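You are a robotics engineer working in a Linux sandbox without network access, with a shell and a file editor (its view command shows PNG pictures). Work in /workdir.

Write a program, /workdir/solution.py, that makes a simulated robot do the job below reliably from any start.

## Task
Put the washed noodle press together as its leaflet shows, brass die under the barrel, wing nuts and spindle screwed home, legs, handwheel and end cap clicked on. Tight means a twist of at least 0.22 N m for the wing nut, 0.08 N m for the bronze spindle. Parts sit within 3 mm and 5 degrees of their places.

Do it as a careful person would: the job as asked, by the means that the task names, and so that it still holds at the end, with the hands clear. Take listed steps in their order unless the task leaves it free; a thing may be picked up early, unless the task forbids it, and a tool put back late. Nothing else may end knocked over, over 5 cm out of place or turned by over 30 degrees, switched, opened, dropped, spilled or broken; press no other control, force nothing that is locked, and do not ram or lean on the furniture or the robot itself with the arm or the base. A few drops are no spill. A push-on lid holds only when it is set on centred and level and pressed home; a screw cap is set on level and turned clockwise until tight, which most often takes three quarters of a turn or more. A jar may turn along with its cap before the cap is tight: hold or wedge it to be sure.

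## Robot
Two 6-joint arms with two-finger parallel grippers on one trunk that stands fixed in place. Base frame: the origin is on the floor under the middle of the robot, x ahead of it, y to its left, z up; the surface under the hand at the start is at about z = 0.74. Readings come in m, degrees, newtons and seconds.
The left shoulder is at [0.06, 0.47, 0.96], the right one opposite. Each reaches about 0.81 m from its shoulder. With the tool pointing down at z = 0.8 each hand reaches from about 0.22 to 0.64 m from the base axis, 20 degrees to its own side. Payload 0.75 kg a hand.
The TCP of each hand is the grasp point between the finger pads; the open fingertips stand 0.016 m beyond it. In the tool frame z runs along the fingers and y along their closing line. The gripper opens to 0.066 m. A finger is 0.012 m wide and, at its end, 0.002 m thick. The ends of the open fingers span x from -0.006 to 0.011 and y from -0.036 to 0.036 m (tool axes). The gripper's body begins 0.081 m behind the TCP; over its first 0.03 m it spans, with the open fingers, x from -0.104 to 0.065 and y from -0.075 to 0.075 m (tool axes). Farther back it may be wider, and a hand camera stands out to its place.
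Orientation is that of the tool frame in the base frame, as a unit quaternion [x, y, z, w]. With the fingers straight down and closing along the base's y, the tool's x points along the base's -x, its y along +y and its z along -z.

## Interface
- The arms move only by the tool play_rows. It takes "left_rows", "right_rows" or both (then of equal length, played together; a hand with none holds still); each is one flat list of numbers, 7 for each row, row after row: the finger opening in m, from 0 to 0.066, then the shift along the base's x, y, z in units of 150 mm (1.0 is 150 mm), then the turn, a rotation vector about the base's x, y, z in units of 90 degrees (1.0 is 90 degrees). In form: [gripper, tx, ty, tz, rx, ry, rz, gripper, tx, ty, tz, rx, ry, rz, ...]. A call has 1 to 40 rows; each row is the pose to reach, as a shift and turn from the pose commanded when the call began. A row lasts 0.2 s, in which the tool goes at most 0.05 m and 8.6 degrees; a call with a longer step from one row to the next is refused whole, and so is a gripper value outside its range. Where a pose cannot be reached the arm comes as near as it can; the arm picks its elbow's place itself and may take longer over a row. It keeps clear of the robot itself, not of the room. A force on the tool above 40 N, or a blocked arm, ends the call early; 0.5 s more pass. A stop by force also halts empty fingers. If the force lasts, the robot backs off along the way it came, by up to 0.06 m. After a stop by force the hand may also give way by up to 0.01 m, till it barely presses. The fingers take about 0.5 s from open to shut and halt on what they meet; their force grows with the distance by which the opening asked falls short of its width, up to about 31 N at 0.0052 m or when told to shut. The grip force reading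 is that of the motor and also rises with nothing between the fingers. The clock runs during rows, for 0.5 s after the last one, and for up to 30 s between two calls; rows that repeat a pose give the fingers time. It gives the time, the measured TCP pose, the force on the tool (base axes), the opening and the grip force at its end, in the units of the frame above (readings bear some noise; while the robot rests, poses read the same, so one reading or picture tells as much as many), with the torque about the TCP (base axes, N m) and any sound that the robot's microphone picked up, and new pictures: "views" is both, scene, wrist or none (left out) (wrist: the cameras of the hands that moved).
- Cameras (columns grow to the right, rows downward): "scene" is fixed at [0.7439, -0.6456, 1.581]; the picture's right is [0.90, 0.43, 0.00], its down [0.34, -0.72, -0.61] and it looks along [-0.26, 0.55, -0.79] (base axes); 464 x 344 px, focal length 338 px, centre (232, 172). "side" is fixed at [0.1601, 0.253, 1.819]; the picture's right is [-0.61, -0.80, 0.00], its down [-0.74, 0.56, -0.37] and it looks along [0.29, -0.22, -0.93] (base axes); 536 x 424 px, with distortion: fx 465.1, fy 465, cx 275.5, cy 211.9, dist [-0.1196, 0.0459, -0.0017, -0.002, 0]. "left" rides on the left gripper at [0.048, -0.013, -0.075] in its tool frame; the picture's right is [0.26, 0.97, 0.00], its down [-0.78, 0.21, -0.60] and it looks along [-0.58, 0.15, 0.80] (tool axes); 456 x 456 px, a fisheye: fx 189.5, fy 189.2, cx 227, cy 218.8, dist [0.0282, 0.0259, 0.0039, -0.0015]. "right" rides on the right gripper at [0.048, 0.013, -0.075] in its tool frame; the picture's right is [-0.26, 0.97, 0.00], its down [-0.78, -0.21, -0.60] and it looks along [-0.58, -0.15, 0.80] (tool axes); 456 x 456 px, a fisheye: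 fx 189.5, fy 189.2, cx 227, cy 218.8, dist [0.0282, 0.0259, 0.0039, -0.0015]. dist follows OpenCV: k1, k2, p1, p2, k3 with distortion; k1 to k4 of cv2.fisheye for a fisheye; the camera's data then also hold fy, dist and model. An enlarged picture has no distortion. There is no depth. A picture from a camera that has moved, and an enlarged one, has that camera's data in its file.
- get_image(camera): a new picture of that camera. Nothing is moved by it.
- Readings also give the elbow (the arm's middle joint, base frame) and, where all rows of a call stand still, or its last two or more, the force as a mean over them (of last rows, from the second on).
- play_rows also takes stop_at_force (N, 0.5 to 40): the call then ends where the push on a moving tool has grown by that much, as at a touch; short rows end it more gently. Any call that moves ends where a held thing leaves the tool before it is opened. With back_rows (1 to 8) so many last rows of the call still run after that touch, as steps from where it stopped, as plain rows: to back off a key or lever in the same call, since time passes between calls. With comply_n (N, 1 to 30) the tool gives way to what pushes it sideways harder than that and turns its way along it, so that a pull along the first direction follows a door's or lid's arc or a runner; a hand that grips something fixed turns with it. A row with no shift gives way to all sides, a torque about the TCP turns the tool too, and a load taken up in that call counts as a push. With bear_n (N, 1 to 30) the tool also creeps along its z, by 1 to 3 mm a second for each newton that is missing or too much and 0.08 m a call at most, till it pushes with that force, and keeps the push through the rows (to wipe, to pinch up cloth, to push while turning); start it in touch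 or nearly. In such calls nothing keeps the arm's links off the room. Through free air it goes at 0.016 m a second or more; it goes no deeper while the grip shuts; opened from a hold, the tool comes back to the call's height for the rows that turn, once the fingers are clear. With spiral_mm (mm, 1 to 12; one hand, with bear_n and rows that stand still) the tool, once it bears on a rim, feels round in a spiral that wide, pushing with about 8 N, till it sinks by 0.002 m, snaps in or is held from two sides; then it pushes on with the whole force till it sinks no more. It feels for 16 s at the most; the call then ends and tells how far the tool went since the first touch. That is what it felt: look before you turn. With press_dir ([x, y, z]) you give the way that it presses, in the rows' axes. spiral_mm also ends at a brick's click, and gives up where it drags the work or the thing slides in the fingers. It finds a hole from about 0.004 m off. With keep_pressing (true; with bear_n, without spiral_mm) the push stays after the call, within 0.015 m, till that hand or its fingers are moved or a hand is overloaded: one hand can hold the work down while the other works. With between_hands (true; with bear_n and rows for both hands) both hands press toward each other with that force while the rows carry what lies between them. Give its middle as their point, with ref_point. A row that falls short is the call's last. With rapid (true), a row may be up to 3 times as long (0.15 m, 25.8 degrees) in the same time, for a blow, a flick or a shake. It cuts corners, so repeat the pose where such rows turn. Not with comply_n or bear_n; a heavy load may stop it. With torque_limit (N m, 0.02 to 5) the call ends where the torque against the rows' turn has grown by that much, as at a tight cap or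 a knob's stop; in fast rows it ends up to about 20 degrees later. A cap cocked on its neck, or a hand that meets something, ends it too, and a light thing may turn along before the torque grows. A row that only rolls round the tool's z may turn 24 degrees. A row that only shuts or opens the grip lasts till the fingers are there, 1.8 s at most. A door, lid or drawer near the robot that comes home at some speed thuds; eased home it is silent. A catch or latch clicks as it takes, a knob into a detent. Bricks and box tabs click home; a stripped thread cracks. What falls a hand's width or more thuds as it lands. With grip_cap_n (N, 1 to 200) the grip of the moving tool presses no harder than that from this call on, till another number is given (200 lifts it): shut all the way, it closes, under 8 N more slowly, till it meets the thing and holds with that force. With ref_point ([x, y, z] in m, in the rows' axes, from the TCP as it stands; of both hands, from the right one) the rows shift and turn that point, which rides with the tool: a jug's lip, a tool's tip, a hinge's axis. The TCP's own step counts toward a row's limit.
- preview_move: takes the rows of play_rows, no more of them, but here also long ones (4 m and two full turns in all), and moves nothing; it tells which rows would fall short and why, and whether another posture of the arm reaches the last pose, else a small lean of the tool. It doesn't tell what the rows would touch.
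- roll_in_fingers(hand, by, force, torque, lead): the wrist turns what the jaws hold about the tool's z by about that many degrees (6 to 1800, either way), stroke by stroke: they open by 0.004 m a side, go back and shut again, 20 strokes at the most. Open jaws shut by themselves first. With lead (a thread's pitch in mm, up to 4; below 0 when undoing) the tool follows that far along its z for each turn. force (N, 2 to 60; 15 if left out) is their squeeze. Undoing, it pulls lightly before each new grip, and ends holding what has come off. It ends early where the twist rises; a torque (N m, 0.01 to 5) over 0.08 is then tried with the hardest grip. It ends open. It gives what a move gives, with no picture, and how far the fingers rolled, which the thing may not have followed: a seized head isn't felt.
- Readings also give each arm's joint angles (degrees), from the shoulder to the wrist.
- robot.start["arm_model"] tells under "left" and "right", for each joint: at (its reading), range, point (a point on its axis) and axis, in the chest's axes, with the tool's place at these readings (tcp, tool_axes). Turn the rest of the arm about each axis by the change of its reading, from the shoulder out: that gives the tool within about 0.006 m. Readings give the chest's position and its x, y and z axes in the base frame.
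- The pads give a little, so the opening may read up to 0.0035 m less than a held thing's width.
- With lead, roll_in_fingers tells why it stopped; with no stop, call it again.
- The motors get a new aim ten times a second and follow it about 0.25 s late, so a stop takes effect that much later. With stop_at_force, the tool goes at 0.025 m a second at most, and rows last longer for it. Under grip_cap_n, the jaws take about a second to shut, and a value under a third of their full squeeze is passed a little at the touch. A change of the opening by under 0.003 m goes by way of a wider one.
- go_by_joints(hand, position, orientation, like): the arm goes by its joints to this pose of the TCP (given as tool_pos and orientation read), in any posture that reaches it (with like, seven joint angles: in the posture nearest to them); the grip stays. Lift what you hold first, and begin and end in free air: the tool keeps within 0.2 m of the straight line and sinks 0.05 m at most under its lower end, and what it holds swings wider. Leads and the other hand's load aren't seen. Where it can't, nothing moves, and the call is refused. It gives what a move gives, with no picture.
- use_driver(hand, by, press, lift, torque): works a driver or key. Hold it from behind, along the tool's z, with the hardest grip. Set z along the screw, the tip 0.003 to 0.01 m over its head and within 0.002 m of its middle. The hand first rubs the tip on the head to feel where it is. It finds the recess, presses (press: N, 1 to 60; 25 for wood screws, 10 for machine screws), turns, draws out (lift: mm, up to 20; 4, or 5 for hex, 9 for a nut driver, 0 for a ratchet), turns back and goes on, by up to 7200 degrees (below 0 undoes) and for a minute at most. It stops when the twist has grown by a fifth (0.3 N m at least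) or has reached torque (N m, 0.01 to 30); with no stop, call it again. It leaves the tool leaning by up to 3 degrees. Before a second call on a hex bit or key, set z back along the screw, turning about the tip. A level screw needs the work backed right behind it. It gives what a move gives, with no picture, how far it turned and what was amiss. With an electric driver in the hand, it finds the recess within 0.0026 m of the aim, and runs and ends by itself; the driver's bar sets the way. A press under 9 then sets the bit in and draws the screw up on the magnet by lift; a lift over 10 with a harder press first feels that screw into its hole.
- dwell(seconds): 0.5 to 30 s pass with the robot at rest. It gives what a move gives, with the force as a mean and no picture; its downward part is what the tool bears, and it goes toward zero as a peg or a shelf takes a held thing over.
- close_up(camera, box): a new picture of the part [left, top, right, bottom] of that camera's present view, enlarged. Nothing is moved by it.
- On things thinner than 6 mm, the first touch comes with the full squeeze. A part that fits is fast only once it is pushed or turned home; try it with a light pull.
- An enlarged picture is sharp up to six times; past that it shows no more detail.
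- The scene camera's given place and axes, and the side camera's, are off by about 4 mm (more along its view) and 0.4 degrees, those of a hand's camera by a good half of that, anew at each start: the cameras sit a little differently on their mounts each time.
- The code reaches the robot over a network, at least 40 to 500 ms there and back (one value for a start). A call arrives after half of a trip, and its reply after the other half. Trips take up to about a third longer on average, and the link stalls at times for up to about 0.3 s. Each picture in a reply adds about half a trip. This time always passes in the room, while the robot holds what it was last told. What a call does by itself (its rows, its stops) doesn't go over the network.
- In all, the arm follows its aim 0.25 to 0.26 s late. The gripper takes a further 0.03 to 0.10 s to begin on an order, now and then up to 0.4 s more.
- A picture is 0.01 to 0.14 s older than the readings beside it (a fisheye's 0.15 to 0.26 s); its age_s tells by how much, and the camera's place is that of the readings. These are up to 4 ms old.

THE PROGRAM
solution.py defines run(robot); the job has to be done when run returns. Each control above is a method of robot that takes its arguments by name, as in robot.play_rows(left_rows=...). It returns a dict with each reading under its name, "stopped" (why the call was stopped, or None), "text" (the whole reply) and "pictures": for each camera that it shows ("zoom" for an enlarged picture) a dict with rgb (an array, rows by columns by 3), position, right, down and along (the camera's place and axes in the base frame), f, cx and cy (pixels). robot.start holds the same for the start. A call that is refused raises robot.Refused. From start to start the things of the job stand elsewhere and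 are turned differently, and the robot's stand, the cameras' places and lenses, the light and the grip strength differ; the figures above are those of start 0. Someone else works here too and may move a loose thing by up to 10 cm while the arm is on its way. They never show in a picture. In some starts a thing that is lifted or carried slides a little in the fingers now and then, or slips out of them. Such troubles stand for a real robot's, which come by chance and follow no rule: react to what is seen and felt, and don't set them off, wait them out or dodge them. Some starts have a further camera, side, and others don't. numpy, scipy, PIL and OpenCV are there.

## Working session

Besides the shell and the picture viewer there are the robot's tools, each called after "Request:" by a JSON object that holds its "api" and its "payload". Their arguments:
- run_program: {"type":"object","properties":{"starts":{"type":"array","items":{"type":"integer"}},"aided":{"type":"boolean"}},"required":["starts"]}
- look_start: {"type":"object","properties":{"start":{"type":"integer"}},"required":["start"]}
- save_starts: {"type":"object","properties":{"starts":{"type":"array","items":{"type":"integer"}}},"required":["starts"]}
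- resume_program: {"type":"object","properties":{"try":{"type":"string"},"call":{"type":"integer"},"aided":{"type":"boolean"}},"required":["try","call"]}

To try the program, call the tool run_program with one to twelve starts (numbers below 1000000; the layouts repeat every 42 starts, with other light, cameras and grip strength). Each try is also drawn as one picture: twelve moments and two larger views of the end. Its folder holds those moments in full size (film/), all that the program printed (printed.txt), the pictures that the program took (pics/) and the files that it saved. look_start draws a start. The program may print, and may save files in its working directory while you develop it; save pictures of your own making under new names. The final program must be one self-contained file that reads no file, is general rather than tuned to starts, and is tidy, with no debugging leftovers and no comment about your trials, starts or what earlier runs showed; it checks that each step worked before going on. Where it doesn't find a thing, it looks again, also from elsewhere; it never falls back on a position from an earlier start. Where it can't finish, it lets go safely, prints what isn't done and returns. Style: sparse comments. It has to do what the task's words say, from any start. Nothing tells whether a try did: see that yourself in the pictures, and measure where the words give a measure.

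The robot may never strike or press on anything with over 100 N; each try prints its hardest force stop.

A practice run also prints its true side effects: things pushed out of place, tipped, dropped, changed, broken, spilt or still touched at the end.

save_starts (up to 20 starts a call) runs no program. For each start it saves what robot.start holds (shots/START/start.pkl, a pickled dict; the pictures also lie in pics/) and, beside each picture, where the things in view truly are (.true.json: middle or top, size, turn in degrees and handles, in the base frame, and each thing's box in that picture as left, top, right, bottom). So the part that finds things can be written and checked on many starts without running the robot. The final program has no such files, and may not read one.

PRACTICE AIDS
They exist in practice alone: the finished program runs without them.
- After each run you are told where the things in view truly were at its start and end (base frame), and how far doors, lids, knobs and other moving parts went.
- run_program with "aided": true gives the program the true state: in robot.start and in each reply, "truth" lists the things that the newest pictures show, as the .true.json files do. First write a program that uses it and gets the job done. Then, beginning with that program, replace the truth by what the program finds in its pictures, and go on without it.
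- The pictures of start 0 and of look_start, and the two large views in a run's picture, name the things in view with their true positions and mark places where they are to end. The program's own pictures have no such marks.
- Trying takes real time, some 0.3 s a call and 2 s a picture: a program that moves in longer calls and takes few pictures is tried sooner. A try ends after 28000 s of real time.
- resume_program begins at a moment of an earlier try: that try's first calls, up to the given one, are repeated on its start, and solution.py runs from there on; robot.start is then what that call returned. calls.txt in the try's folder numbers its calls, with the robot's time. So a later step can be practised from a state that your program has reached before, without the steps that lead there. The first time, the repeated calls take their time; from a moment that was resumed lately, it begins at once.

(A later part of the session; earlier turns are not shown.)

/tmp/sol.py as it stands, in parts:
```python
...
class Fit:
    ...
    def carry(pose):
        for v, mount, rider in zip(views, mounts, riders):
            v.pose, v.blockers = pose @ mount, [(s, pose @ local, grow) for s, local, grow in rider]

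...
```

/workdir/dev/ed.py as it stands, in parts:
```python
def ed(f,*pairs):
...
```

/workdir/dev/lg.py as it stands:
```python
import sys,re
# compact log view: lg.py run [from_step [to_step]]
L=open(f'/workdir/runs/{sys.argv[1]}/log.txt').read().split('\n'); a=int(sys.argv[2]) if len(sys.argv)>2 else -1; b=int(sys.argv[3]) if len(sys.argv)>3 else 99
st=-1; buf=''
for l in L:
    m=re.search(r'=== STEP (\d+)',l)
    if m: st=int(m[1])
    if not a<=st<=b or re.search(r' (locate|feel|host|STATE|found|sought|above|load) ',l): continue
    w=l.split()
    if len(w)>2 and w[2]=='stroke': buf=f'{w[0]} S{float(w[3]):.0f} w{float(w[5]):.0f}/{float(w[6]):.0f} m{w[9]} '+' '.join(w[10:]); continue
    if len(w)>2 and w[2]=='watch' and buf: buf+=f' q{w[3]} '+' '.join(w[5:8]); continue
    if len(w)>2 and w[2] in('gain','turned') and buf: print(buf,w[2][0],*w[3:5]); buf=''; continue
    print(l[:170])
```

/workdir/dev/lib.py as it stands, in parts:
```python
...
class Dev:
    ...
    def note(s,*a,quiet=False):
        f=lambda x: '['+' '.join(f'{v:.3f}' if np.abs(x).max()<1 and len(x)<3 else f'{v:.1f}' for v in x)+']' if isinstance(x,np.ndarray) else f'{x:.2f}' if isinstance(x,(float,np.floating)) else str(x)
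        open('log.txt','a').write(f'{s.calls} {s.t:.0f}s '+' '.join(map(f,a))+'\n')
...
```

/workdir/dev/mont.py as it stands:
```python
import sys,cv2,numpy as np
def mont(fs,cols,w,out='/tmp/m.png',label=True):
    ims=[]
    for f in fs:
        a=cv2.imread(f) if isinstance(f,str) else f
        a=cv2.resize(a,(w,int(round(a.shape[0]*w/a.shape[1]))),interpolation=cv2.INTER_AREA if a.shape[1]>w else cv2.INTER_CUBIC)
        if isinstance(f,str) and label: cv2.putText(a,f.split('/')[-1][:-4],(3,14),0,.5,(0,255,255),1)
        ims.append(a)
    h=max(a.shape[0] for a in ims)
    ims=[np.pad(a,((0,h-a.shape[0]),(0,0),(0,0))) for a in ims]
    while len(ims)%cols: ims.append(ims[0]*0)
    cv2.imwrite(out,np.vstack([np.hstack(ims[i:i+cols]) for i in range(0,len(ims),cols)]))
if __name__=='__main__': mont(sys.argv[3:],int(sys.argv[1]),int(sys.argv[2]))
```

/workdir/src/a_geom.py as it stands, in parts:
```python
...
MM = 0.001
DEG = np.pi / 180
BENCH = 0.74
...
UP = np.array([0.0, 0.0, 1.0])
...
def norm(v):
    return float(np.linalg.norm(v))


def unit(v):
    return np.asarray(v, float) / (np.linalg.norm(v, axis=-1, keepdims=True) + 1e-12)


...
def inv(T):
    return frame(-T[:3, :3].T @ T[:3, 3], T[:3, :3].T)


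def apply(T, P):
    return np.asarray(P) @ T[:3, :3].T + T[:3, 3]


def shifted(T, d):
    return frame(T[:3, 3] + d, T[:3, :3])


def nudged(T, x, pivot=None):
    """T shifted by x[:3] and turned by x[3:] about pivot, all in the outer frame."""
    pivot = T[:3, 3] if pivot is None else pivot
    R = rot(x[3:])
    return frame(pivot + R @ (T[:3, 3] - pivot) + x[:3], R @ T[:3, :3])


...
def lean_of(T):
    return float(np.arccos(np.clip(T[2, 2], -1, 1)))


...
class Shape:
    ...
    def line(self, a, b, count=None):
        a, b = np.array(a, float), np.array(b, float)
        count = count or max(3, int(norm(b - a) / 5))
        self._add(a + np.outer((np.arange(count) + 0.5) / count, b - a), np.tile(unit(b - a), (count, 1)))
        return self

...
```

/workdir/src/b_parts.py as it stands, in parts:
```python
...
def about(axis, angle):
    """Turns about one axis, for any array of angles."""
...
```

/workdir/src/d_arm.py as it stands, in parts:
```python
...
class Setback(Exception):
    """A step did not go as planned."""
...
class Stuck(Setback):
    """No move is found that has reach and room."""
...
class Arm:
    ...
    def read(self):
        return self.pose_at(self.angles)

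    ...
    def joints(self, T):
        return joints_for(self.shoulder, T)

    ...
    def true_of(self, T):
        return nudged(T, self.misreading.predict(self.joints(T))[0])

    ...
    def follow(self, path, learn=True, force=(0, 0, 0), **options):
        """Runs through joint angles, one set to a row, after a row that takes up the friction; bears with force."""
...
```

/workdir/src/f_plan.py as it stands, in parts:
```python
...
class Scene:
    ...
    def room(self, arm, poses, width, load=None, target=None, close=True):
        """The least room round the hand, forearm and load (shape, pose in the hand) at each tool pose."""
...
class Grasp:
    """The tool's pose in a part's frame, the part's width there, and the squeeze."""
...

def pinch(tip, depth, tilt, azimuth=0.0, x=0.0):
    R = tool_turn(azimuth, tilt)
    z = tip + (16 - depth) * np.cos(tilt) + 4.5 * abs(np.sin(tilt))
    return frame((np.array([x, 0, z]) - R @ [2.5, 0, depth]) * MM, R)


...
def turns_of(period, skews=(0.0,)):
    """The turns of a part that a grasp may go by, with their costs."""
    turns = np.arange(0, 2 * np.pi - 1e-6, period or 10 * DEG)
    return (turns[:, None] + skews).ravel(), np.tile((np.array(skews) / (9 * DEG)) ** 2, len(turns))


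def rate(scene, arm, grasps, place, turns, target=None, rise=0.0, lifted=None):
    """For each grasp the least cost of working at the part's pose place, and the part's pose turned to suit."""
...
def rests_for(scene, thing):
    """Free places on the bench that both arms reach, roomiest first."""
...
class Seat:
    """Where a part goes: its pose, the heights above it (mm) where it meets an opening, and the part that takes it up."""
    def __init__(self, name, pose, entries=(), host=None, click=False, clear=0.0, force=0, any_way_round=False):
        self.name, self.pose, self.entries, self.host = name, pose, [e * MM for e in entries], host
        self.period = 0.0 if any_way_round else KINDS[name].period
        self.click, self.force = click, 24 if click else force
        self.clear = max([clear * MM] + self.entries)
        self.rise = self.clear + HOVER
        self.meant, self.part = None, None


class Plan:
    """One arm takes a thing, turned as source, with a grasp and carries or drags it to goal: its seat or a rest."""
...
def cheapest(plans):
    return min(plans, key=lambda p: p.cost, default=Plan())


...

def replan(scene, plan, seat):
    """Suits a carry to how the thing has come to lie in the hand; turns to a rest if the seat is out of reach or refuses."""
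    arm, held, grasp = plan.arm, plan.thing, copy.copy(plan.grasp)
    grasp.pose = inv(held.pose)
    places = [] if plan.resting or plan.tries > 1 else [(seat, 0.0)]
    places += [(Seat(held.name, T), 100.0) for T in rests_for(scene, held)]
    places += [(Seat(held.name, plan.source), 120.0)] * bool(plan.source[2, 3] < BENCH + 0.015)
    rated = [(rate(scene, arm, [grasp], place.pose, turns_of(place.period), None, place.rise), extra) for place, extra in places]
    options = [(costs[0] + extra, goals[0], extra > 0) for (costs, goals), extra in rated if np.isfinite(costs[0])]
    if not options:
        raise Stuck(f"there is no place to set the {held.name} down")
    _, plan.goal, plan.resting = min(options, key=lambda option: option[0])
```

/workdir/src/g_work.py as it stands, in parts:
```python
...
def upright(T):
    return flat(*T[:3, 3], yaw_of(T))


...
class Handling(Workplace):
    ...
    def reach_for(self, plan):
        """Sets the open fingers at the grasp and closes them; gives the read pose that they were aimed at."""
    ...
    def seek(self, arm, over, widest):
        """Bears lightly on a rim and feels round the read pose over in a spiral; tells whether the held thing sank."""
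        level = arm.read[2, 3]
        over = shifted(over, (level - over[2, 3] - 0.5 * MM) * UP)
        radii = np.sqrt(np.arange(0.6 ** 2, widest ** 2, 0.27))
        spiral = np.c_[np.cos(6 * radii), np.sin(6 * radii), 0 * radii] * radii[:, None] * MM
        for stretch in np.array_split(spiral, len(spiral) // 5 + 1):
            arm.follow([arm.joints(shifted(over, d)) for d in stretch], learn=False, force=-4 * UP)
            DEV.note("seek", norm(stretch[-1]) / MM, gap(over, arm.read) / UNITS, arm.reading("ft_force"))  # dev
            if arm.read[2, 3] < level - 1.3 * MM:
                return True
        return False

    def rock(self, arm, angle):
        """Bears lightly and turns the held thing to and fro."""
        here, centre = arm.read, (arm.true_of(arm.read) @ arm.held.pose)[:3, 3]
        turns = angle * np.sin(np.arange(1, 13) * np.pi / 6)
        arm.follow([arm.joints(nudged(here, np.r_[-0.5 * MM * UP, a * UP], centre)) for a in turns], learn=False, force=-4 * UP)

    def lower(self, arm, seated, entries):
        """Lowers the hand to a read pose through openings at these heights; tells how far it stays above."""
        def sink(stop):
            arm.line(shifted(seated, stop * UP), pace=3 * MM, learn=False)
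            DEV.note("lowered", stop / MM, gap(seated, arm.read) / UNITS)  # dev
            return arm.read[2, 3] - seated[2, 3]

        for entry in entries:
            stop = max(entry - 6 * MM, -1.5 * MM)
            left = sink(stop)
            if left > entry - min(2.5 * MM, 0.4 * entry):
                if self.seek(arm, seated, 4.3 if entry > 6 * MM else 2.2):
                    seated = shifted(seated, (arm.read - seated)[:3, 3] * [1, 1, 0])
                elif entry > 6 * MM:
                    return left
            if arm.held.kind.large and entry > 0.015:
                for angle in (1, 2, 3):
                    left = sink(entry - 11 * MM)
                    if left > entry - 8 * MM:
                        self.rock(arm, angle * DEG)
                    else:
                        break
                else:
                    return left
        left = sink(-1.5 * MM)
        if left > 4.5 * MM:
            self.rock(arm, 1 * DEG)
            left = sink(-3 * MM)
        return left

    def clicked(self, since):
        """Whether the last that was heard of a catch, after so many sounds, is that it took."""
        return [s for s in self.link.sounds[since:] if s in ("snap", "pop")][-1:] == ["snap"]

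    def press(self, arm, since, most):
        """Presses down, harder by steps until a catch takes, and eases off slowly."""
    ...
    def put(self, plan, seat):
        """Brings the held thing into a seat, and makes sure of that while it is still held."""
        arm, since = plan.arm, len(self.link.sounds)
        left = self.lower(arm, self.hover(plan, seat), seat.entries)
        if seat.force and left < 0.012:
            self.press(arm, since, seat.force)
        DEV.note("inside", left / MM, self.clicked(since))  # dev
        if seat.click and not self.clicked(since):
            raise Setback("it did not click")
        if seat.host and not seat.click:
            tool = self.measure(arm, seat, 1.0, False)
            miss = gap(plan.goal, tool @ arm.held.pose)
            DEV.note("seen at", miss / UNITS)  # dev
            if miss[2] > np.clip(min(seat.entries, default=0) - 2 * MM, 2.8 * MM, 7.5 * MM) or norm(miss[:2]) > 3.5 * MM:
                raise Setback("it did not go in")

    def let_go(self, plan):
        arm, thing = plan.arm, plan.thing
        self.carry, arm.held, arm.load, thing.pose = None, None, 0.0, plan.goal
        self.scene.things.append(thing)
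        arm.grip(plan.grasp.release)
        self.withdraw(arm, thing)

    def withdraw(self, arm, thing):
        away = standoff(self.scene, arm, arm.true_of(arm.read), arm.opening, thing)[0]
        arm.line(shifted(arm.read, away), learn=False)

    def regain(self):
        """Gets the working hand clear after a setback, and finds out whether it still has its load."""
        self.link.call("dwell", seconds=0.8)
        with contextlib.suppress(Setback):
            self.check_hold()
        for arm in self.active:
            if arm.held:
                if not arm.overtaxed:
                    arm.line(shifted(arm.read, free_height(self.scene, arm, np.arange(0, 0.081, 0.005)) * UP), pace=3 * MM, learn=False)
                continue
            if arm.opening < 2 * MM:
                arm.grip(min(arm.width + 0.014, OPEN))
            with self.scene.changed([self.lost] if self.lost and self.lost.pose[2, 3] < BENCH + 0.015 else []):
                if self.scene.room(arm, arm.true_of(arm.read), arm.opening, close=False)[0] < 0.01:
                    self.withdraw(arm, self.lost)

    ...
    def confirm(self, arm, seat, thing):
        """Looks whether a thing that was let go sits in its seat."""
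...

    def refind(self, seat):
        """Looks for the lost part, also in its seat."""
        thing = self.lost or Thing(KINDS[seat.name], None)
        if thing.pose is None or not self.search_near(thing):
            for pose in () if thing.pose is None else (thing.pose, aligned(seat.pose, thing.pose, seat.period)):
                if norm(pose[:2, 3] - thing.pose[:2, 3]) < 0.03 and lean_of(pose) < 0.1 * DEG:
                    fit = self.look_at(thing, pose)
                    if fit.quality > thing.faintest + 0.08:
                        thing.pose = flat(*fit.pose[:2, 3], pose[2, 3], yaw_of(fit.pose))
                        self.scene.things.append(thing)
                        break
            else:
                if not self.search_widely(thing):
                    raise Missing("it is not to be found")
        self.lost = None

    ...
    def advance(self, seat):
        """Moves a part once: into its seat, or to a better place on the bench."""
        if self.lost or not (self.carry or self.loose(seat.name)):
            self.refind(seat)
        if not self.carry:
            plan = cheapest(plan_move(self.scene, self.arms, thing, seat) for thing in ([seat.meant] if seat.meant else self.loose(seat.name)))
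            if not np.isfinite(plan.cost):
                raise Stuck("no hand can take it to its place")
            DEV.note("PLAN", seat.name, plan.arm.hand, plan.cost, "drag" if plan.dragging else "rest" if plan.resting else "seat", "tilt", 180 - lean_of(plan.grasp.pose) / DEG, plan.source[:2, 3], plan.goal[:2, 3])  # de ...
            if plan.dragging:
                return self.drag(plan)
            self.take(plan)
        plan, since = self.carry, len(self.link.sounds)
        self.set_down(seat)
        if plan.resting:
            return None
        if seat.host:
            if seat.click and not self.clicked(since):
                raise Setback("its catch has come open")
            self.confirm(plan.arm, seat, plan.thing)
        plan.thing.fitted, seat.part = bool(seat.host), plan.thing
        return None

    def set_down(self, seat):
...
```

```bash
cd /workdir; grep -c "heard: pop" runs/034*/log.txt runs/03[0-3]*/log.txt 2>/dev/null| tr '\n' ' '; echo; for s in 4 6 7 8 9 10 11 13 14 16 18 2; do echo "start $s: $(awk '/=== STEP/{st=$6} /TROUBLE/{sub(/.*TROUBLE /,""); print st": "substr($0,1,52)}' runs/034_start$s/log.txt | uniq -c | tr -s ' ' | tr '\n' ';')"; done; python3 dev/lg.py 034_start16 7 9 | cut -c1-150 | grep -v -E " (at grasp|width) " | head -120
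```

```text
runs/034_start10/log.txt:0 runs/034_start11/log.txt:0 runs/034_start13/log.txt:0 runs/034_start14/log.txt:0 runs/034_start16/log.txt:6 runs/034_start18/log.txt:0 runs/034_start2/log.txt:0 runs/034_start4/log.txt:0 runs/034_start6/log.txt:0 runs/034_start7/log.txt:0 runs/034_start8/log.txt:0 runs/034_start9/log.txt:0 runs/030_start13/log.txt:1 runs/031_start13/log.txt:0 runs/032_start13/log.txt:0 runs/033_start8/log.txt:0 
start 4: 
start 6:  3 wing: Setback('it did not go in') put<set_down<advance<com; 1 handwheel: Setback('it is not where it was') sight<reach_for<ta;
start 7:  1 leg: Setback('it did not click') put<set_down<advance<com; 2 leg: Stopped('the left arm was stopped (stopped in row 5 ; 1 leg: Stopped('the left arm was stopped (stopped in row 7 ; 1 leg: Stopped('the left arm was stopped (stopped in row 4 ; 1 leg: Stopped('the left arm was stopped (stopped in row 7 ; 1 leg: Stopped('the left arm was stopped (stopped in row 5 ; 1 leg: Stopped('the left arm was stopped (stopped in row 9 ; 1 leg: Stopped('the left arm was stopped (stopped in row 6 ; 1 leg: Stopped('the left arm was stopped (stopped in row 9 ; 1 leg: Stopped('the left arm was stopped (stopped in row 7 ; 1 leg: Setback('it has slid in the fingers') hover<put<set_; 2 wing: Setback('it did not go in') put<set_down<advance<com; 1 handwheel: Setback('it is not where it was') sight<reach_for<ta;
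start 8:  1 leg: Setback('it did not click') put<set_down<advance<com; 1 leg: Stopped('the left arm was stopped (stopped in row 6 ;
start 9:  2 table: Stuck('no hand can take it to its place') advance<co;
start 10: 
start 11:  1 wing: Setback('it did not go in') put<set_down<advance<com;
start 13:  1 brass: Stopped('the right arm was stopped (stopped in row 1; 1 barrel: Stopped('the right arm was stopped (stopped in row 8; 2 wing: Setback('it did not go in') put<set_down<advance<com; 14 wing: Stuck('there is no place to set the wing nut down') ;
start 14:  1 barrel: Setback('it is too heavy to be lifted so far out') t; 1 yoke: Setback('it did not go in') put<set_down<advance<com;
start 16:  1 brass: Setback('it sits askew') confirm<advance<complete; 1 brass: Setback('it did not go in') put<set_down<advance<com; 1 piston: Setback('it did not go in') put<set_down<advance<com; 1 wing: Setback('it did not go in') put<set_down<advance<com; 3 end: Setback('it did not click') put<set_down<advance<com; 1 end: Setback('its catch has come open') advance<complete; 4 end: Setback('it did not click') put<set_down<advance<com; 1 black: Setback('it is not where it was') sight<reach_for<ta;
start 18:  1 barrel: Setback('it is not where it was') sight<reach_for<ta; 2 wing: Setback('it did not go in') put<set_down<advance<com; 14 wing: Stuck('there is no place to set the wing nut down') ;
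start 2:  2 wing: Setback('it did not go in') put<set_down<advance<com; 14 wing: Stuck('there is no place to set the wing nut down') ;
256 430s === STEP 7 brass die
256 430s PLAN brass die left 7.68 seat tilt 5.00 [0.332 0.177] [0.529 0.142]
259 440s sight brass die 0.76 86 [-0.3 -2.3 -1.9 0.2 -0.1 -0.0]
262 445s sight brass die 0.76 87 [-0.2 0.3 0.8 -0.0 -0.0 0.0]
271 460s hover [-0.6 -0.0 -20.9 0.0 -0.4 0.1] -2.48
275 463s hover [-0.8 0.5 -21.6 0.1 0.1 0.1] -2.51
279 470s lowered 4.00 [1.1 -1.3 7.1 -0.4 -0.3 -0.1]
280 471s lowered -1.50 [0.3 -0.5 4.6 -0.3 -0.3 -0.1]
282 476s lowered -3.00 [-0.3 -0.2 2.5 -0.2 -0.3 -0.4]
282 476s inside 2.52 False
285 477s seen at [-0.1 -0.2 3.0 -0.3 -0.4 -0.3]
290 484s inspect brass die 0.86 59 [2.4 -1.7 -1.4 -4.3 -6.9 -0.0]
296 495s inspect brass die 0.78 68 [1.6 -1.9 5.0 -10.9 -11.0 0.0]
296 495s TROUBLE Setback('it sits askew') confirm<advance<complete
297 497s PLAN brass die left 9.20 seat tilt 5.00 [0.530 0.140] [0.529 0.142]
300 507s sight brass die 0.64 68 [-2.5 2.3 0.6 -0.0 -0.0 -0.0]
303 511s sight brass die 0.48 65 [0.0 1.1 -0.5 0.0 0.0 0.0]
312 524s hover [-1.2 0.3 -25.7 2.4 2.7 -0.1] -2.07
316 527s hover [0.7 -0.5 -19.6 -0.1 -0.1 -0.1] -1.87
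320 534s lowered 4.00 [0.9 -0.7 9.2 -0.2 -0.3 -0.0]
321 536s seek 1.20 [0.3 0.9 0.1 -0.1 0.2 -0.4] [23.3, -19.6, -0.8]
322 537s seek 1.67 [-0.0 0.8 -0.3 -0.2 -0.1 0.0] [-11.8, 11.8, 3.0]
323 539s seek 2.03 [1.5 -0.1 -0.0 -0.0 0.1 -0.8] [-20.8, 15.8, 3.3]
324 541s seek 2.34 [0.5 0.4 0.1 -0.1 0.2 -0.3] [7.6, -5.0, -4.1]
325 543s seek 2.62 [-0.5 0.2 -0.2 -0.3 -0.4 -0.1] [17.5, -11.9, 10.0]
326 544s seek 2.86 [0.6 -0.2 0.3 0.1 0.1 -0.4] [-10.6, 8.4, 5.2]
327 546s seek 3.09 [2.6 -0.2 0.7 -0.1 0.4 -0.4] [19.2, -15.1, -0.9]
328 548s seek 3.30 [1.6 0.5 0.4 -0.3 -0.0 -0.4] [23.0, -18.6, -1.1]
329 550s seek 3.50 [-0.4 3.4 0.9 -0.2 -0.5 0.2] [25.9, -17.9, -0.1]
330 552s seek 3.69 [-3.5 1.8 -0.5 -0.1 0.2 -0.0] [-18.6, 15.3, 2.3]
331 553s seek 3.87 [-1.4 -0.2 -0.1 0.4 0.3 -0.4] [-13.1, 11.3, 5.0]
332 555s seek 4.04 [1.6 -1.7 0.1 -0.2 0.5 -1.3] [-12.3, 10.0, 5.9]
333 557s seek 4.17 [2.9 -1.5 1.2 -0.1 0.2 -0.9] [19.1, -14.7, -0.2]
334 558s seek 4.30 [2.4 0.6 0.5 -0.2 0.1 -0.3] [21.0, -17.6, -0.8]
334 558s inside 9.24 False
337 560s seen at [0.5 2.0 10.4 1.5 1.9 -0.5]
337 560s TROUBLE Setback('it did not go in') put<set_down<advance<complete
343 571s hover [0.0 0.5 -26.1 -0.3 0.2 0.2] -2.01
347 575s hover [-0.1 0.5 -21.0 0.0 -0.0 0.1] -2.02
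351 581s lowered 4.00 [-0.0 -0.7 8.5 -0.1 -0.3 0.0]
352 583s seek 1.20 [-0.2 0.3 -1.4 -0.1 0.3 -0.1] [-5.9, 2.4, -6.4]
353 584s lowered -1.50 [0.5 0.1 1.6 -0.0 -0.3 -0.1]
353 584s inside 1.65 False
356 585s seen at [0.0 0.5 2.2 -0.1 -0.3 -0.1]
361 592s inspect brass die 0.89 57 [-1.0 0.8 2.7 -1.1 -2.7 0.0]
361 592s === STEP 8 barrel
361 592s PLAN barrel left 4.72 seat tilt 15.00 [0.372 0.354] [0.529 0.142]
365 606s sight barrel 0.72 211 [-0.8 0.7 0.6 0.3 0.0 0.0]
368 610s sight barrel 0.70 201 [0.0 -0.2 0.1 0.0 -0.0 0.0]
377 628s hover [2.0 0.2 -25.4 0.0 -0.7 0.1] -2.77
381 632s hover [0.7 0.0 -23.7 0.2 0.0 -0.1] -2.80
384 637s lowered -1.00 [1.7 -2.9 5.9 -0.9 -1.0 0.2]
385 639s seek 1.20 [-0.1 -0.0 -3.4 0.2 0.1 -0.3] [18.2, -13.4, -3.7]
386 640s lowered -1.50 [-0.1 -0.0 0.9 -0.1 -0.2 -0.0]
386 640s inside 0.89 False
389 641s seen at [-0.4 1.1 0.7 1.4 0.6 -0.1]
394 647s inspect barrel 0.74 185 [-0.2 1.5 0.9 0.7 0.5 0.0]
394 647s === STEP 9 piston
394 647s PLAN piston left 5.50 seat tilt 35.00 [0.526 -0.012] [0.529 0.142]
397 656s sight piston 0.79 145 [0.8 0.2 0.2 -0.3 -1.2 -0.0]
400 660s sight piston 0.73 142 [-1.4 0.5 1.0 0.1 0.1 -0.0]
409 675s hover [0.9 1.6 -70.7 -0.3 -2.2 0.2] -4.94
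413 678s hover [0.3 0.7 -64.5 0.1 -0.4 0.2] -5.06
417 684s lowered 51.00 [2.9 -1.8 58.4 -0.9 -0.9 0.1]
418 686s seek 1.20 [0.8 0.1 0.8 -0.4 0.1 -0.0] [10.4, -11.8, 2.5]
419 688s seek 1.67 [-0.8 0.1 0.7 0.1 -0.2 0.1] [-8.8, 10.0, 2.3]
420 689s seek 2.03 [1.1 -0.5 1.3 -0.1 0.2 -0.2] [1.2, -1.8, -3.4]
421 691s seek 2.34 [0.8 0.2 0.8 -0.5 -0.2 -0.0] [11.6, -10.6, 2.8]
422 693s seek 2.62 [-1.8 0.4 0.9 -0.1 -0.4 0.1] [-6.0, 7.8, 2.4]
423 695s seek 2.86 [0.2 -2.3 1.0 0.2 -0.0 -0.0] [-10.6, 8.8, 2.4]
424 696s seek 3.09 [2.2 -2.8 1.7 -0.3 -0.1 -0.1] [11.0, -11.1, 2.8]
425 698s seek 3.30 [1.7 0.7 0.4 -0.5 -0.0 -0.2] [11.3, -12.7, 2.6]
426 700s seek 3.50 [-1.5 2.4 1.1 -0.5 0.0 0.2] [11.8, -10.9, 1.7]
427 702s seek 3.69 [-1.7 0.9 0.6 0.0 -0.5 -0.0] [-7.1, 9.4, 1.6]
428 703s seek 3.87 [0.5 -0.5 0.5 0.4 -0.3 -0.2] [-9.6, 10.0, 3.5]
429 705s seek 4.04 [3.5 -1.9 -0.2 0.2 -0.1 -0.2] [-10.3, 9.6, 1.4]
430 706s seek 4.17 [4.8 -0.4 -0.1 0.1 0.2 -0.0] [11.1, -9.4, 2.8]
431 708s seek 4.30 [3.1 0.8 -0.3 -0.2 -0.1 -0.0] [11.2, -11.7, 1.2]
431 708s inside 58.35 False
434 709s seen at [-2.8 0.1 55.2 -0.3 3.6 -0.4]
434 709s TROUBLE Setback('it did not go in') put<set_down<advance<complete
440 717s hover [-1.2 1.0 -70.2 0.4 -0.7 0.0] -5.18
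444 720s hover [0.3 0.4 -65.0 -0.0 -0.0 0.1] -5.21
446 724s lowered 51.00 [1.0 -0.6 56.5 -0.7 -0.6 0.3]
447 726s seek 1.20 [0.6 -0.5 1.0 -0.4 -0.1 0.1] [9.5, -11.3, 1.3]
448 727s seek 1.67 [-0.5 0.7 0.5 -0.1 -0.0 0.1] [-9.1, 10.5, 2.3]
449 729s seek 2.03 [3.1 -0.2 0.9 -0.2 0.1 0.0] [1.6, -0.9, -3.9]
450 730s seek 2.34 [1.5 2.8 -3.4 0.0 0.0 -0.1] [10.5, -9.5, -2.4]
451 735s lowered -1.50 [-0.5 -1.7 -0.5 -0.3 -0.4 -0.2]
451 735s inside -0.46 False
454 737s seen at [2.3 0.5 -0.4 -0.1 -0.6 -0.3]
459 742s inspect piston 0.57 30 [2.0 -0.1 0.7 -0.9 -2.6 0.0]
```

```bash
cd /workdir; python3 - <<'E'
import glob,re,collections
D=collections.defaultdict(list);S=collections.defaultdict(list)
for f in sorted(glob.glob('runs/034*/log.txt')):
    rest=False
    for l in open(f):
        w=l.split()
        if '=== STEP' in l: name=' '.join(w[5:])
        if len(w)>3 and w[2]=='PLAN': rest=' rest ' in l
        if len(w)>3 and w[2]=='REPLAN': rest=w[3]=='True'
        if len(w)>3 and w[2]=='inside' and not rest: D[name].append(float(w[3]))
        if len(w)>3 and w[2]=='seen': S[name].append(float(w[6]))
for k in D: print(k,' '.join(f'{x:.1f}' for x in D[k][:26]),'| seen',' '.join(f'{x:.1f}' for x in S[k]))
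E
python3 dev/lg.py 034_start14 8 11 | cut -c1-190 | grep -v -E " (at grasp|width) " | head -70; grep -n -E ">> stop" runs/034_start14/log.txt | cut -c1-200; grep " load " runs/034_start14/log.txt
```

```text
leg 0.5 0.4 2.2 1.9 0.4 1.3 0.3 1.4 2.7 1.3 0.9 -1.0 -0.4 2.0 0.1 0.8 0.1 1.7 0.9 0.1 -0.5 0.8 0.7 0.7 0.7 1.3 | seen 
dish 0.4 0.7 0.3 1.2 0.7 -0.0 0.9 0.5 0.2 0.1 -0.1 0.3 | seen 1.9 0.7 1.2 1.8 0.8 -0.1 1.0 0.8 0.7 0.3 0.9 1.4
table 1.0 -0.6 0.9 0.5 -0.2 0.6 0.1 -0.9 -0.1 0.2 0.6 0.4 -0.6 0.4 | seen 0.3 -1.4 0.5 0.7 -0.6 0.3 0.2 -1.7 -0.2 0.2 0.3 -0.2
seal 0.8 0.9 2.2 0.6 1.4 0.5 0.3 1.1 3.8 0.6 1.0 2.4 | seen 1.2 1.3 2.8 0.9 1.6 0.6 0.8 2.8 4.0 0.9 1.3 2.8
brass die 2.9 3.8 1.7 4.0 2.5 9.2 1.6 2.4 2.1 1.6 3.1 2.6 2.5 3.0 | seen 2.5 3.7 1.7 4.9 3.0 10.4 2.2 2.3 2.4 1.9 2.9 2.4 2.7 3.1
barrel 0.1 0.9 -0.6 0.7 0.9 1.4 0.0 0.4 0.1 0.4 -0.2 1.4 | seen 0.4 0.8 -0.4 0.5 0.7 1.5 0.0 0.2 0.4 0.5 -0.8 1.1
piston 0.2 0.7 2.2 0.5 58.4 -0.5 1.4 2.6 1.5 0.3 0.3 1.3 0.4 | seen 0.3 -0.2 2.2 0.3 55.2 -0.4 0.9 2.1 2.1 0.1 0.6 1.6 0.3
lid 0.1 0.8 0.8 1.8 0.7 0.8 1.7 1.2 3.2 0.7 2.9 1.3 | seen 0.8 0.7 1.2 2.0 1.7 1.1 1.8 1.8 3.3 1.2 2.5 1.6
yoke -1.4 -0.7 -1.0 11.6 -0.5 -0.2 -0.3 1.1 1.7 0.2 -0.6 1.8 -0.3 | seen -0.9 -0.7 -0.6 12.7 0.4 0.4 -0.6 0.6 0.9 -0.1 -0.8 0.7 -0.6
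wing nut 0.2 -0.0 0.2 3.2 1.2 3.6 3.4 0.9 0.7 -0.4 1.5 0.7 6.5 3.7 4.1 4.0 0.3 0.1 4.0 3.1 5.5 0.8 -0.3 7.1 4.0 0.4 | seen 0.0 0.2 0.4 3.3 1.0 3.9 3.8 0.7 0.5 -0.9 3.1 0.3 6.9 3.5 4.0 4.2 0.3 -0.2 4.0 3.2 5.5 1.2 -0.6 7.3 4.0 0.1 1.1 0.4 0.4 -0.1 0.3
spindle -0.0 0.0 0.2 -1.2 -1.1 -0.2 -0.6 0.2 -0.7 | seen -0.2 -0.0 0.0 -0.8 -0.3 -0.4 -0.5 -0.4 -0.4
handwheel 1.2 0.1 9.5 -0.1 6.7 -0.5 1.5 -0.4 2.5 | seen 
end cap 1.0 1.1 1.5 2.1 1.2 0.9 0.3 1.9 0.7 0.3 0.5 1.2 0.9 0.5 2.0 -0.7 0.2 | seen 
black die 0.2 0.4 1.9 -0.4 0.1 0.5 0.0 -0.6 0.5 | seen 0.3 0.6 1.8 -0.4 -0.0 0.5 0.4 0.6 0.8
white die 2.1 0.2 -0.1 0.1 0.4 0.3 0.2 0.1 0.5 | seen 1.7 0.2 0.3 0.3 0.3 0.4 0.2 0.4 0.6
419 973s === STEP 8 barrel
419 973s PLAN barrel right 16.93 seat tilt 50.00 [0.381 0.192] [0.619 -0.021]
424 998s sight barrel 0.75 121 [-1.0 -1.5 -0.4 -1.1 0.8 -0.0]
427 1003s sight barrel 0.73 103 [0.4 -0.1 1.1 -0.5 0.1 -0.0]
431 1011s   >> stopped in row 6 (right hand): the force on the tool passed its limit at 40 N (the readings are from after the stop); the commanded pose is now the measure
435 1018s TROUBLE Setback('it is too heavy to be lifted so far out') take<advance<complete
436 1020s PLAN barrel right 17.33 seat tilt 65.00 [0.380 0.191] [0.619 -0.021]
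439 1028s sight barrel 0.76 111 [0.9 -0.5 -0.5 -0.7 0.3 -0.2]
442 1033s sight barrel 0.73 80 [-0.2 -0.2 -0.3 -0.1 -0.0 -0.0]
452 1054s hover [-0.4 0.1 -22.4 0.5 -0.4 -0.5] -0.75
456 1059s hover [-0.6 1.2 -22.3 0.5 -0.1 0.0] -0.79
458 1064s lowered -1.00 [0.5 1.1 5.4 0.2 -0.1 0.1]
459 1067s seek 1.20 [0.8 -0.2 -5.0 -0.4 0.2 -0.3] [-20.8, -9.8, 3.1]
460 1068s lowered -1.50 [0.1 0.6 0.7 -0.1 -0.3 0.0]
460 1068s inside 0.70 False
463 1070s seen at [0.7 -0.0 0.5 -0.2 -0.2 0.1]
468 1077s inspect barrel 0.83 78 [0.6 -0.1 0.0 -1.3 -0.2 0.0]
468 1077s === STEP 9 piston
468 1077s PLAN piston right 9.59 seat tilt 60.00 [0.469 -0.193] [0.619 -0.021]
471 1088s sight piston 0.82 129 [-0.9 -0.2 0.1 0.0 -0.1 -0.0]
474 1093s sight piston 0.80 117 [-1.0 0.1 1.1 -0.0 -0.0 -0.0]
485 1116s hover [1.2 0.5 -63.4 0.2 0.0 -0.3] -2.42
489 1121s hover [0.5 -0.3 -63.4 -0.1 -0.4 0.1] -2.39
493 1130s lowered 51.00 [-0.1 0.4 52.2 0.1 0.1 -0.0]
494 1134s lowered -1.50 [-0.3 0.5 0.5 -0.1 -0.0 0.1]
494 1134s inside 0.48 False
497 1136s seen at [0.2 0.2 0.3 -0.3 -0.1 -0.0]
502 1144s inspect piston 0.64 30 [-0.2 0.6 -0.4 -0.0 0.4 0.0]
502 1144s === STEP 10 lid
502 1144s PLAN lid right 14.06 seat tilt 50.00 [0.569 -0.190] [0.619 -0.021]
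505 1156s sight lid 0.70 157 [-1.6 -0.8 -0.5 0.2 -0.4 -0.0]
508 1162s sight lid 0.73 149 [-0.5 -0.2 -0.0 -0.0 -0.2 -0.0]
517 1182s hover [1.1 1.0 -39.2 0.5 -0.0 0.2] -2.25
521 1187s hover [0.3 -0.6 -33.9 -0.1 -0.0 0.2] -2.24
525 1196s lowered 20.00 [-0.1 0.5 18.2 0.0 0.1 -0.1]
526 1198s lowered 1.00 [0.5 0.2 2.2 0.3 -0.4 -0.0]
527 1200s lowered -1.50 [1.0 0.6 1.7 0.6 -0.6 -0.1]
527 1200s inside 1.75 False
530 1201s seen at [1.0 0.3 2.0 0.6 -0.8 -0.1]
535 1209s inspect lid 0.83 82 [0.3 -0.2 1.2 -0.9 -0.0 -0.0]
535 1209s === STEP 11 yoke
535 1209s PLAN yoke right 44.38 seat tilt 55.00 [0.652 -0.234] [0.619 -0.021]
538 1234s sight yoke 0.77 202 [-1.7 -0.2 -0.5 0.2 0.1 0.2]
541 1239s sight yoke 0.71 168 [-0.1 0.5 0.1 -0.1 -0.1 -0.1]
550 1258s hover [1.9 0.5 -33.1 0.0 0.1 -0.7] -1.19
554 1263s hover [-0.1 -1.9 -37.8 0.4 0.3 -0.2] -1.18
556 1269s lowered 20.00 [0.7 0.1 22.0 0.4 0.1 -0.3]
557 1270s lowered 15.00 [0.7 0.1 16.0 0.2 -0.2 -0.1]
558 1273s lowered -1.50 [1.3 0.2 12.4 1.4 -0.4 -0.2]
560 1279s lowered -3.00 [0.7 0.5 11.6 1.4 -0.7 -0.0]
560 1279s inside 11.60 False
563 1281s seen at [0.3 0.3 12.7 1.4 -0.7 0.2]
563 1281s TROUBLE Setback('it did not go in') put<set_down<advance<complete
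569 1291s hover [-2.0 -1.4 -38.7 -5.1 1.1 0.5] -1.16
573 1297s hover [-0.2 0.3 -29.6 0.3 -0.1 0.1] -1.03
575 1302s lowered 20.00 [-0.2 0.3 24.7 0.1 -0.2 -0.0]
576 1304s seek 1.20 [0.6 1.0 -12.2 -0.9 0.8 0.3] [-26.2, -10.9, -2.9]
577 1306s lowered 15.00 [-0.4 0.3 14.4 -0.3 -0.0 0.0]
578 1308s lowered -1.50 [0.6 0.4 -0.5 0.6 0.1 0.2]
578 1308s inside -0.50 False
581 1310s seen at [0.8 1.0 0.4 0.6 -0.0 0.1]
586 1317s inspect yoke 0.80 148 [0.5 0.6 0.3 0.6 -0.6 -0.0]
354:431 1011s   >> stopped in row 6 (right hand): the force on the tool passed its limit at 40 N (the readings are from after the stop); the commanded pose is now the measured one
81 223s load 1.65 -3.48 28.46
111 292s load 1.40 -3.94 29.74
136 356s load 1.69 -2.44 29.62
166 421s load 1.43 -3.79 30.49
197 481s load 1.42 -4.71 30.13
226 543s load 1.89 -2.19 30.17
257 606s load 0.00 -4.20 30.90
325 774s load 6.74 -0.83 32.07
362 859s load 0.26 -3.11 30.80
397 936s load 1.37 -2.65 30.52
432 1012s load 2.40 -0.91 -0.93
446 1042s load 2.65 -0.68 30.61
478 1102s load 0.34 -3.71 27.84
511 1169s load 0.46 -3.63 28.76
544 1246s load 2.82 -1.72 26.94
596 1372s load 0.81 -4.65 29.34
623 1447s load 0.36 -3.50 31.45
917 2082s load 0.69 -2.25 29.36
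1190 2676s load 1.51 -3.61 28.48
1360 3049s load 0.14 -3.71 29.47
1393 3121s load 0.00 -3.97 32.34
1429 3203s load 1.35 -3.40 25.21
1462 3270s load 0.67 -4.35 29.72
```

```bash
cd /workdir; d=runs/034_start16/dbg; python3 dev/mont.py 3 500 $d/0285_feel0.jpg $d/0290_inspect0.jpg $d/0296_inspect0.jpg $d/0300_sight0.jpg $d/0361_inspect0.jpg $d/0434_feel0.jpg
```

```text
(no output)
```

View /tmp/m.png

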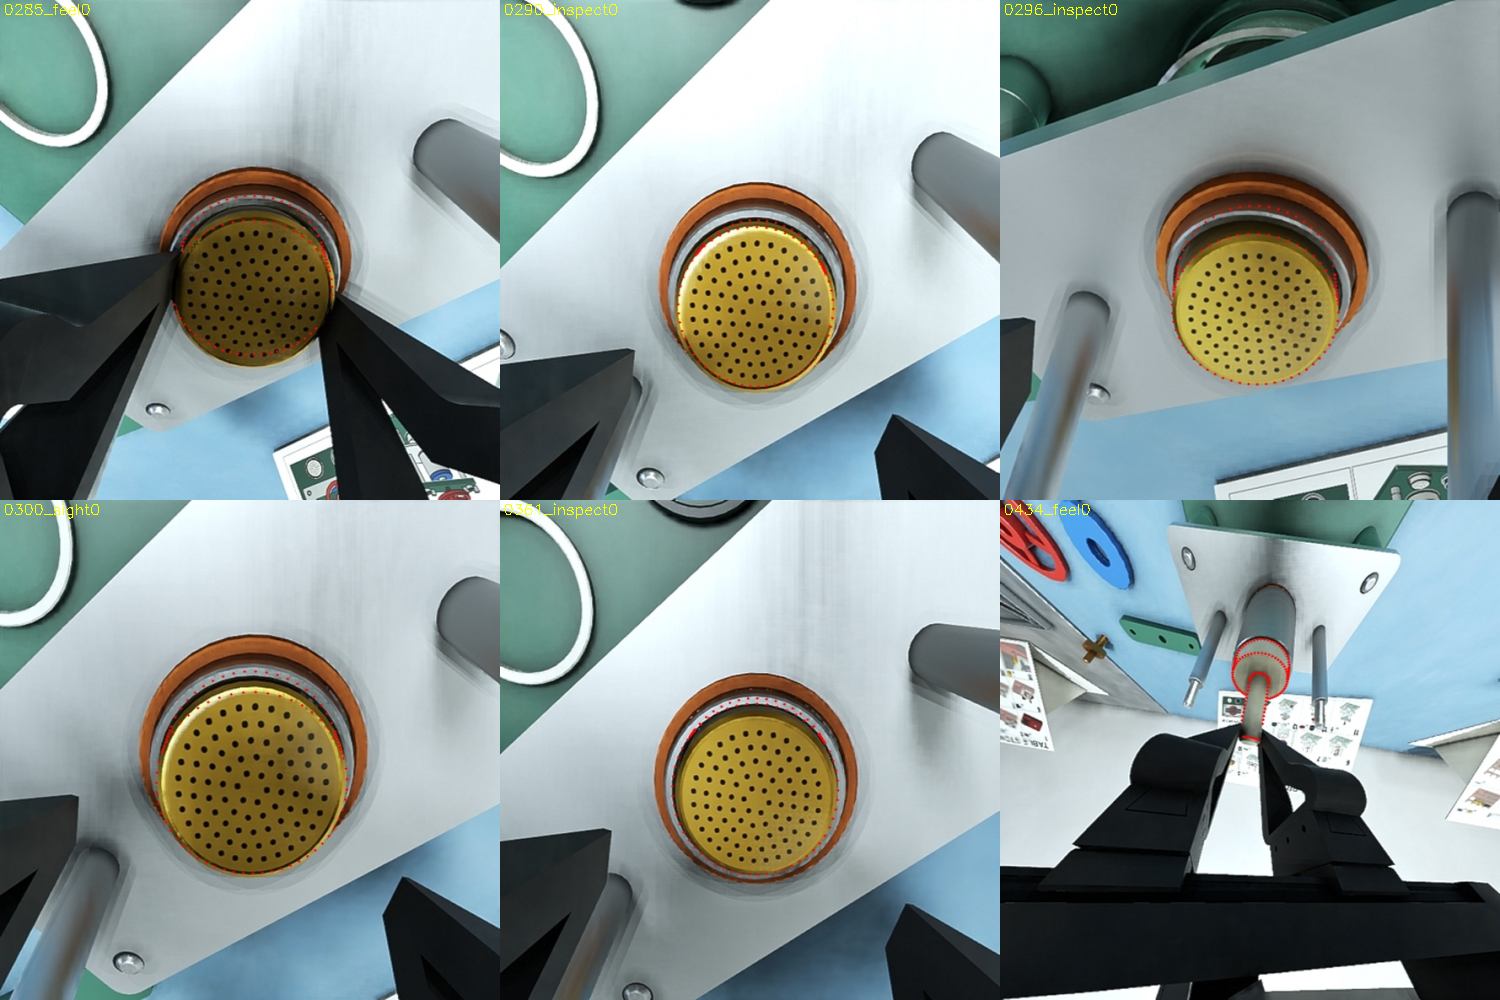

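```bash
cd /workdir; PYTHONPATH=dev python3 - <<'E'
from ed import ed
ed('g_work.py',
'''        """Bears lightly on a rim and feels round the read pose over in a spiral; tells whether the held thing sank."""''',
'''        """Bears lightly on a rim and feels round the read pose over in a spiral; gives the shift to where the held thing sank."""''',
'''            if arm.read[2, 3] < level - 1.3 * MM:
                return True
        return False
''','''            if arm.read[2, 3] < level - 1.3 * MM:
                shift = (arm.read - over)[:3, 3] * [1, 1, 0]
                return unit(shift) * min(norm(shift), norm(stretch[-1]) + 0.3 * MM)
        return None
''',
('    def rock(self, arm, angle):','    def lower(self'),
'''    def stir(self, arm, angle, radius, rise=0.0):
        """Turns the held thing to and fro and moves it round in small circles, bearing lightly unless it is to rise."""
        here, centre = arm.read, (arm.true_of(arm.read) @ arm.held.pose)[:3, 3]
        path = []
        for part in np.arange(1, 17) / 16:
            sway = about(2, 4 * np.pi * part)[:, 0] * radius * np.sin(np.pi * part)
            move = np.r_[sway + UP * (rise * part - 0.5 * MM), UP * angle * np.sin(2 * np.pi * part)]
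            path.append(arm.joints(nudged(here, move, centre)))
        arm.follow(path, learn=False, force=-4 * UP * (rise == 0))

''',
'''                if self.seek(arm, seated, 4.3 if entry > 6 * MM else 2.2):
                    seated = shifted(seated, (arm.read - seated)[:3, 3] * [1, 1, 0])
''','''                shift = self.seek(arm, seated, 4.3 if entry > 6 * MM else 1.6 + 0.6 * min(self.carry.tries, 3))
                if shift is not None:
                    seated = shifted(seated, shift)
''',
'self.rock(arm, angle * DEG)','self.stir(arm, angle * DEG, 0.0)',
'''        if left > 4.5 * MM:
            self.rock(arm, 1 * DEG)
            left = sink(-3 * MM)
''','''        for radius in (1.5 * MM, 2.5 * MM):
            if left > 4.5 * MM:
                self.stir(arm, 1 * DEG, radius)
                left = sink(-3 * MM)
''',
'''        if seat.click and not self.clicked(since):
            raise Setback("it did not click")
        if seat.host and not seat.click:
''','''        if seat.host and not (seat.click and self.clicked(since)):
''',
'thing.pose = None, None, 0.0, plan.goal','thing.pose = None, None, 0.0, upright(plan.goal)',
'''                if not arm.overtaxed:
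                    arm.line(''','''                if not arm.overtaxed:
                    if self.scene.room(arm, arm.true_of(arm.read), arm.width, arm.held.body, close=False)[0] < 1 * MM:
                        self.stir(arm, 0.0, 1.5 * MM, 0.01)
                    arm.line(''',
'''    def refind(self, seat):''','''    def tamp(self, thing):
        """Clicks a part home that stands in its seat, with the fingertips on top of it."""
        since, plan = len(self.link.sounds), plan_tamp(self.scene, self.arms, thing)
        DEV.note("TAMP", plan.cost, plan.arm and plan.arm.hand, plan.grasp and 180 - lean_of(plan.grasp.pose) / DEG)  # dev
        if np.isfinite(plan.cost):
            self.reach_for(plan)
            self.press(plan.arm, since, 24)
            self.withdraw(plan.arm, thing)
        if not self.clicked(since):
            raise Setback("it does not click")

    def refind(self, seat):''',
'''            if seat.click and not self.clicked(since):
                raise Setback("its catch has come open")
            self.confirm(plan.arm, seat, plan.thing)
''','''            self.confirm(plan.arm, seat, plan.thing)
        if seat.click and not self.clicked(since):
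            self.tamp(plan.thing)
''')
ed('f_plan.py',
'24 if click else force','11 if click else force',
'''def pinch(tip''','''# Height of the face that the fingertips press on to click a part home, and their opening (mm).
TAMPS = {"leg": (60.1, 14), "handwheel": (17.2, 16), "end cap": (19.7, 4)}


def pinch(tip''',
('def replan(scene',None),
'''def plan_tamp(scene, arms, thing):
    height, opening = TAMPS[thing.name]
    holds = [Grasp(pinch(height + 2, 16, tilt * DEG, 0, 4), opening, 0, tilt / 15, 0) for tilt in range(10, 61, 5)]
    return cheapest(Plan(cost + hold.cost, thing, arm, hold, source) for arm in arms
                    for hold, cost, source in zip(holds, *rate(scene, arm, holds, thing.pose, turns_of(0), thing)))


def replan(scene, plan, seat):
    """Suits a carry to how the thing has come to lie in the hand; turns to a rest if the seat is out of reach or refuses."""
    arm, held, grasp = plan.arm, plan.thing, copy.copy(plan.grasp)
    grasp.pose, options = inv(held.pose), []
    places = [] if plan.resting else [(seat, 200.0 * (plan.tries > 1))]
    for place, extra in places + [(Seat(held.name, T), 100.0) for T in rests_for(scene, held)]:
        costs, goals = rate(scene, arm, [grasp], place.pose, turns_of(place.period), None, place.rise)
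        options.append((costs[0] + extra, goals[0], place is not seat))
    if plan.source[2, 3] < BENCH + 0.015:
        back = plan.source @ inv(plan.taken) @ held.pose
        options.append((150.0, shifted(back, UP * max(0.0, plan.source[2, 3] - apply(back, held.shape.hull)[:, 2].min())), True))
    options = [option for option in options if np.isfinite(option[0])]
    if not options:
        raise Stuck(f"there is no place to set the {held.name} down")
    _, plan.goal, plan.resting = min(options, key=lambda option: option[0])
''')
E
cat dev/ed.py; sed -n 1,75p src/a_geom.py; tail -30 src/f_plan.py; grep -n "KINDS = " -A26 src/e_search.py
```

```text
def ed(f,*pairs):
    p='/workdir/src/'+f if not f.startswith('/') else f; s=open(p).read()
    for a,b in zip(pairs[::2],pairs[1::2]):
        if isinstance(a,tuple):
            i=s.index(a[0]); j=s.index(a[1],i+1) if a[1] else len(s); s=s[:i]+b+s[j:]
        else:
            assert s.count(a)==1,(s.count(a),a); s=s.replace(a,b)
    open(p,'w').write(s)
"""Assembles the noodle press.

Every part has a small geometric model. Its edges are fitted to the pictures to find the part, to learn where the
soft arms truly are, and to line up what a hand holds with its place. The base is fixed near the end of the arms'
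reach, so grasps are planned with a leaning tool and checked for room.
"""
import contextlib
import copy
import functools
import heapq
import itertools
import re

import cv2
import numpy as np
from scipy.spatial.transform import Rotation

cv2.setNumThreads(1)

MM = 0.001
DEG = np.pi / 180
BENCH = 0.74
PIXEL_MIDDLE = 0.5
HANDS = ("left", "right")
UP = np.array([0.0, 0.0, 1.0])


# ---------------------------------------------------------------- frames

def norm(v):
    return float(np.linalg.norm(v))


def unit(v):
    return np.asarray(v, float) / (np.linalg.norm(v, axis=-1, keepdims=True) + 1e-12)


def wrap(a, period=2 * np.pi):
    return (a + period / 2) % period - period / 2


def rot(v):
    return cv2.Rodrigues(np.asarray(v, float))[0]


def rotvec(R):
    return Rotation.from_matrix(R).as_rotvec()


def frame(t=(0, 0, 0), R=None):
    T = np.eye(4)
    T[:3, 3] = t
    if R is not None:
        T[:3, :3] = R
    return T


def flat(x, y, z, yaw=0.0):
    return frame((x, y, z), rot([0, 0, yaw]))


def inv(T):
    return frame(-T[:3, :3].T @ T[:3, 3], T[:3, :3].T)


def apply(T, P):
    return np.asarray(P) @ T[:3, :3].T + T[:3, 3]


def shifted(T, d):
    return frame(T[:3, 3] + d, T[:3, :3])


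def nudged(T, x, pivot=None):
    """T shifted by x[:3] and turned by x[3:] about pivot, all in the outer frame."""
        floor = min((put + [g.cost for g in grasps_for(thing.name)]).min() for put, _ in puts)
        if plan.cost > least(takes) + floor + DETOUR + 2:
            plan = by_rest(scene, arms, thing, takes, puts, plan)
        if thing.kind.large and thing.pose[2, 3] < BENCH + 0.01 and plan.cost > floor + 3 * DETOUR:
            plan = by_drag(scene, arms, thing, takes, puts, plan)
    return plan


def plan_tamp(scene, arms, thing):
    height, opening = TAMPS[thing.name]
    holds = [Grasp(pinch(height + 2, 16, tilt * DEG, 0, 4), opening, 0, tilt / 15, 0) for tilt in range(10, 61, 5)]
    return cheapest(Plan(cost + hold.cost, thing, arm, hold, source) for arm in arms
                    for hold, cost, source in zip(holds, *rate(scene, arm, holds, thing.pose, turns_of(0), thing)))


def replan(scene, plan, seat):
    """Suits a carry to how the thing has come to lie in the hand; turns to a rest if the seat is out of reach or refuses."""
    arm, held, grasp = plan.arm, plan.thing, copy.copy(plan.grasp)
    grasp.pose, options = inv(held.pose), []
    places = [] if plan.resting else [(seat, 200.0 * (plan.tries > 1))]
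    for place, extra in places + [(Seat(held.name, T), 100.0) for T in rests_for(scene, held)]:
        costs, goals = rate(scene, arm, [grasp], place.pose, turns_of(place.period), None, place.rise)
        options.append((costs[0] + extra, goals[0], place is not seat))
    if plan.source[2, 3] < BENCH + 0.015:
        back = plan.source @ inv(plan.taken) @ held.pose
        options.append((150.0, shifted(back, UP * max(0.0, plan.source[2, 3] - apply(back, held.shape.hull)[:, 2].min())), True))
    options = [option for option in options if np.isfinite(option[0])]
    if not options:
        raise Stuck(f"there is no place to set the {held.name} down")
    _, plan.goal, plan.resting = min(options, key=lambda option: option[0])
36:KINDS = {k.name: k for k in (
37-    Kind("base", "base", "green", period=360), Kind("table", "table", "grey", period=180, weight=7.4),
38-    Kind("yoke", "yoke", "green", period=180, weight=2.1), Kind("handwheel", "wheel", "red"), Kind("dish", "dish", "white"),
39-    Kind("seal", "seal", "orange", rests=0.01), Kind("lid", "lid", "blue"), Kind("barrel", "barrel", "mirror", weight=2.4),
40-    Kind("piston", "piston", "white"), Kind("brass die", "die", "brass", weight=2), Kind("black die", "die", "black"),
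41-    Kind("white die", "die", "white"), Kind("spindle", "spindle", "bronze", weight=1.2), Kind("holder", "holder", "white", period=90),
42-    Kind("leg", "leg", "mirror", 4, weight=1.7), Kind("end cap", "cap", "black"), Kind("wing nut", "nut", "steel", 2, period=180))}
43-
44-WORK_AREA = np.array([[0.27, -0.45], [0.75, 0.53]])
45-
46-
47-def grid(xs, ys, z):
48-    return np.stack(np.broadcast_arrays(xs[:, None], ys[None], z), -1)
49-
50-
51-def bench_colour(view):
52-    P = grid(np.arange(*WORK_AREA[:, 0], 0.006), np.arange(*WORK_AREA[:, 1], 0.006), BENCH).reshape(-1, 3)
53-    P = P[view.inside(view.project(P))]
54-    c = view.colours(P) if len(P) else np.zeros((0, 3))
55-    c = c[(c[:, 2] > 1.12 * c[:, 0] + 4) & (c[:, 2] > 0.9 * c[:, 1])]
56-    return np.median(c, 0).astype(np.float32) if len(c) > 20 else None
57-
58-
59-def tones_of(rgb, bench):
60-    f = np.log((rgb.astype(np.float32) + 12) / (bench + 12))
61-    return np.stack([f.mean(-1), f[..., 0] - f[..., 1], f[..., 2] - f[..., 1]], -1)
62-
```

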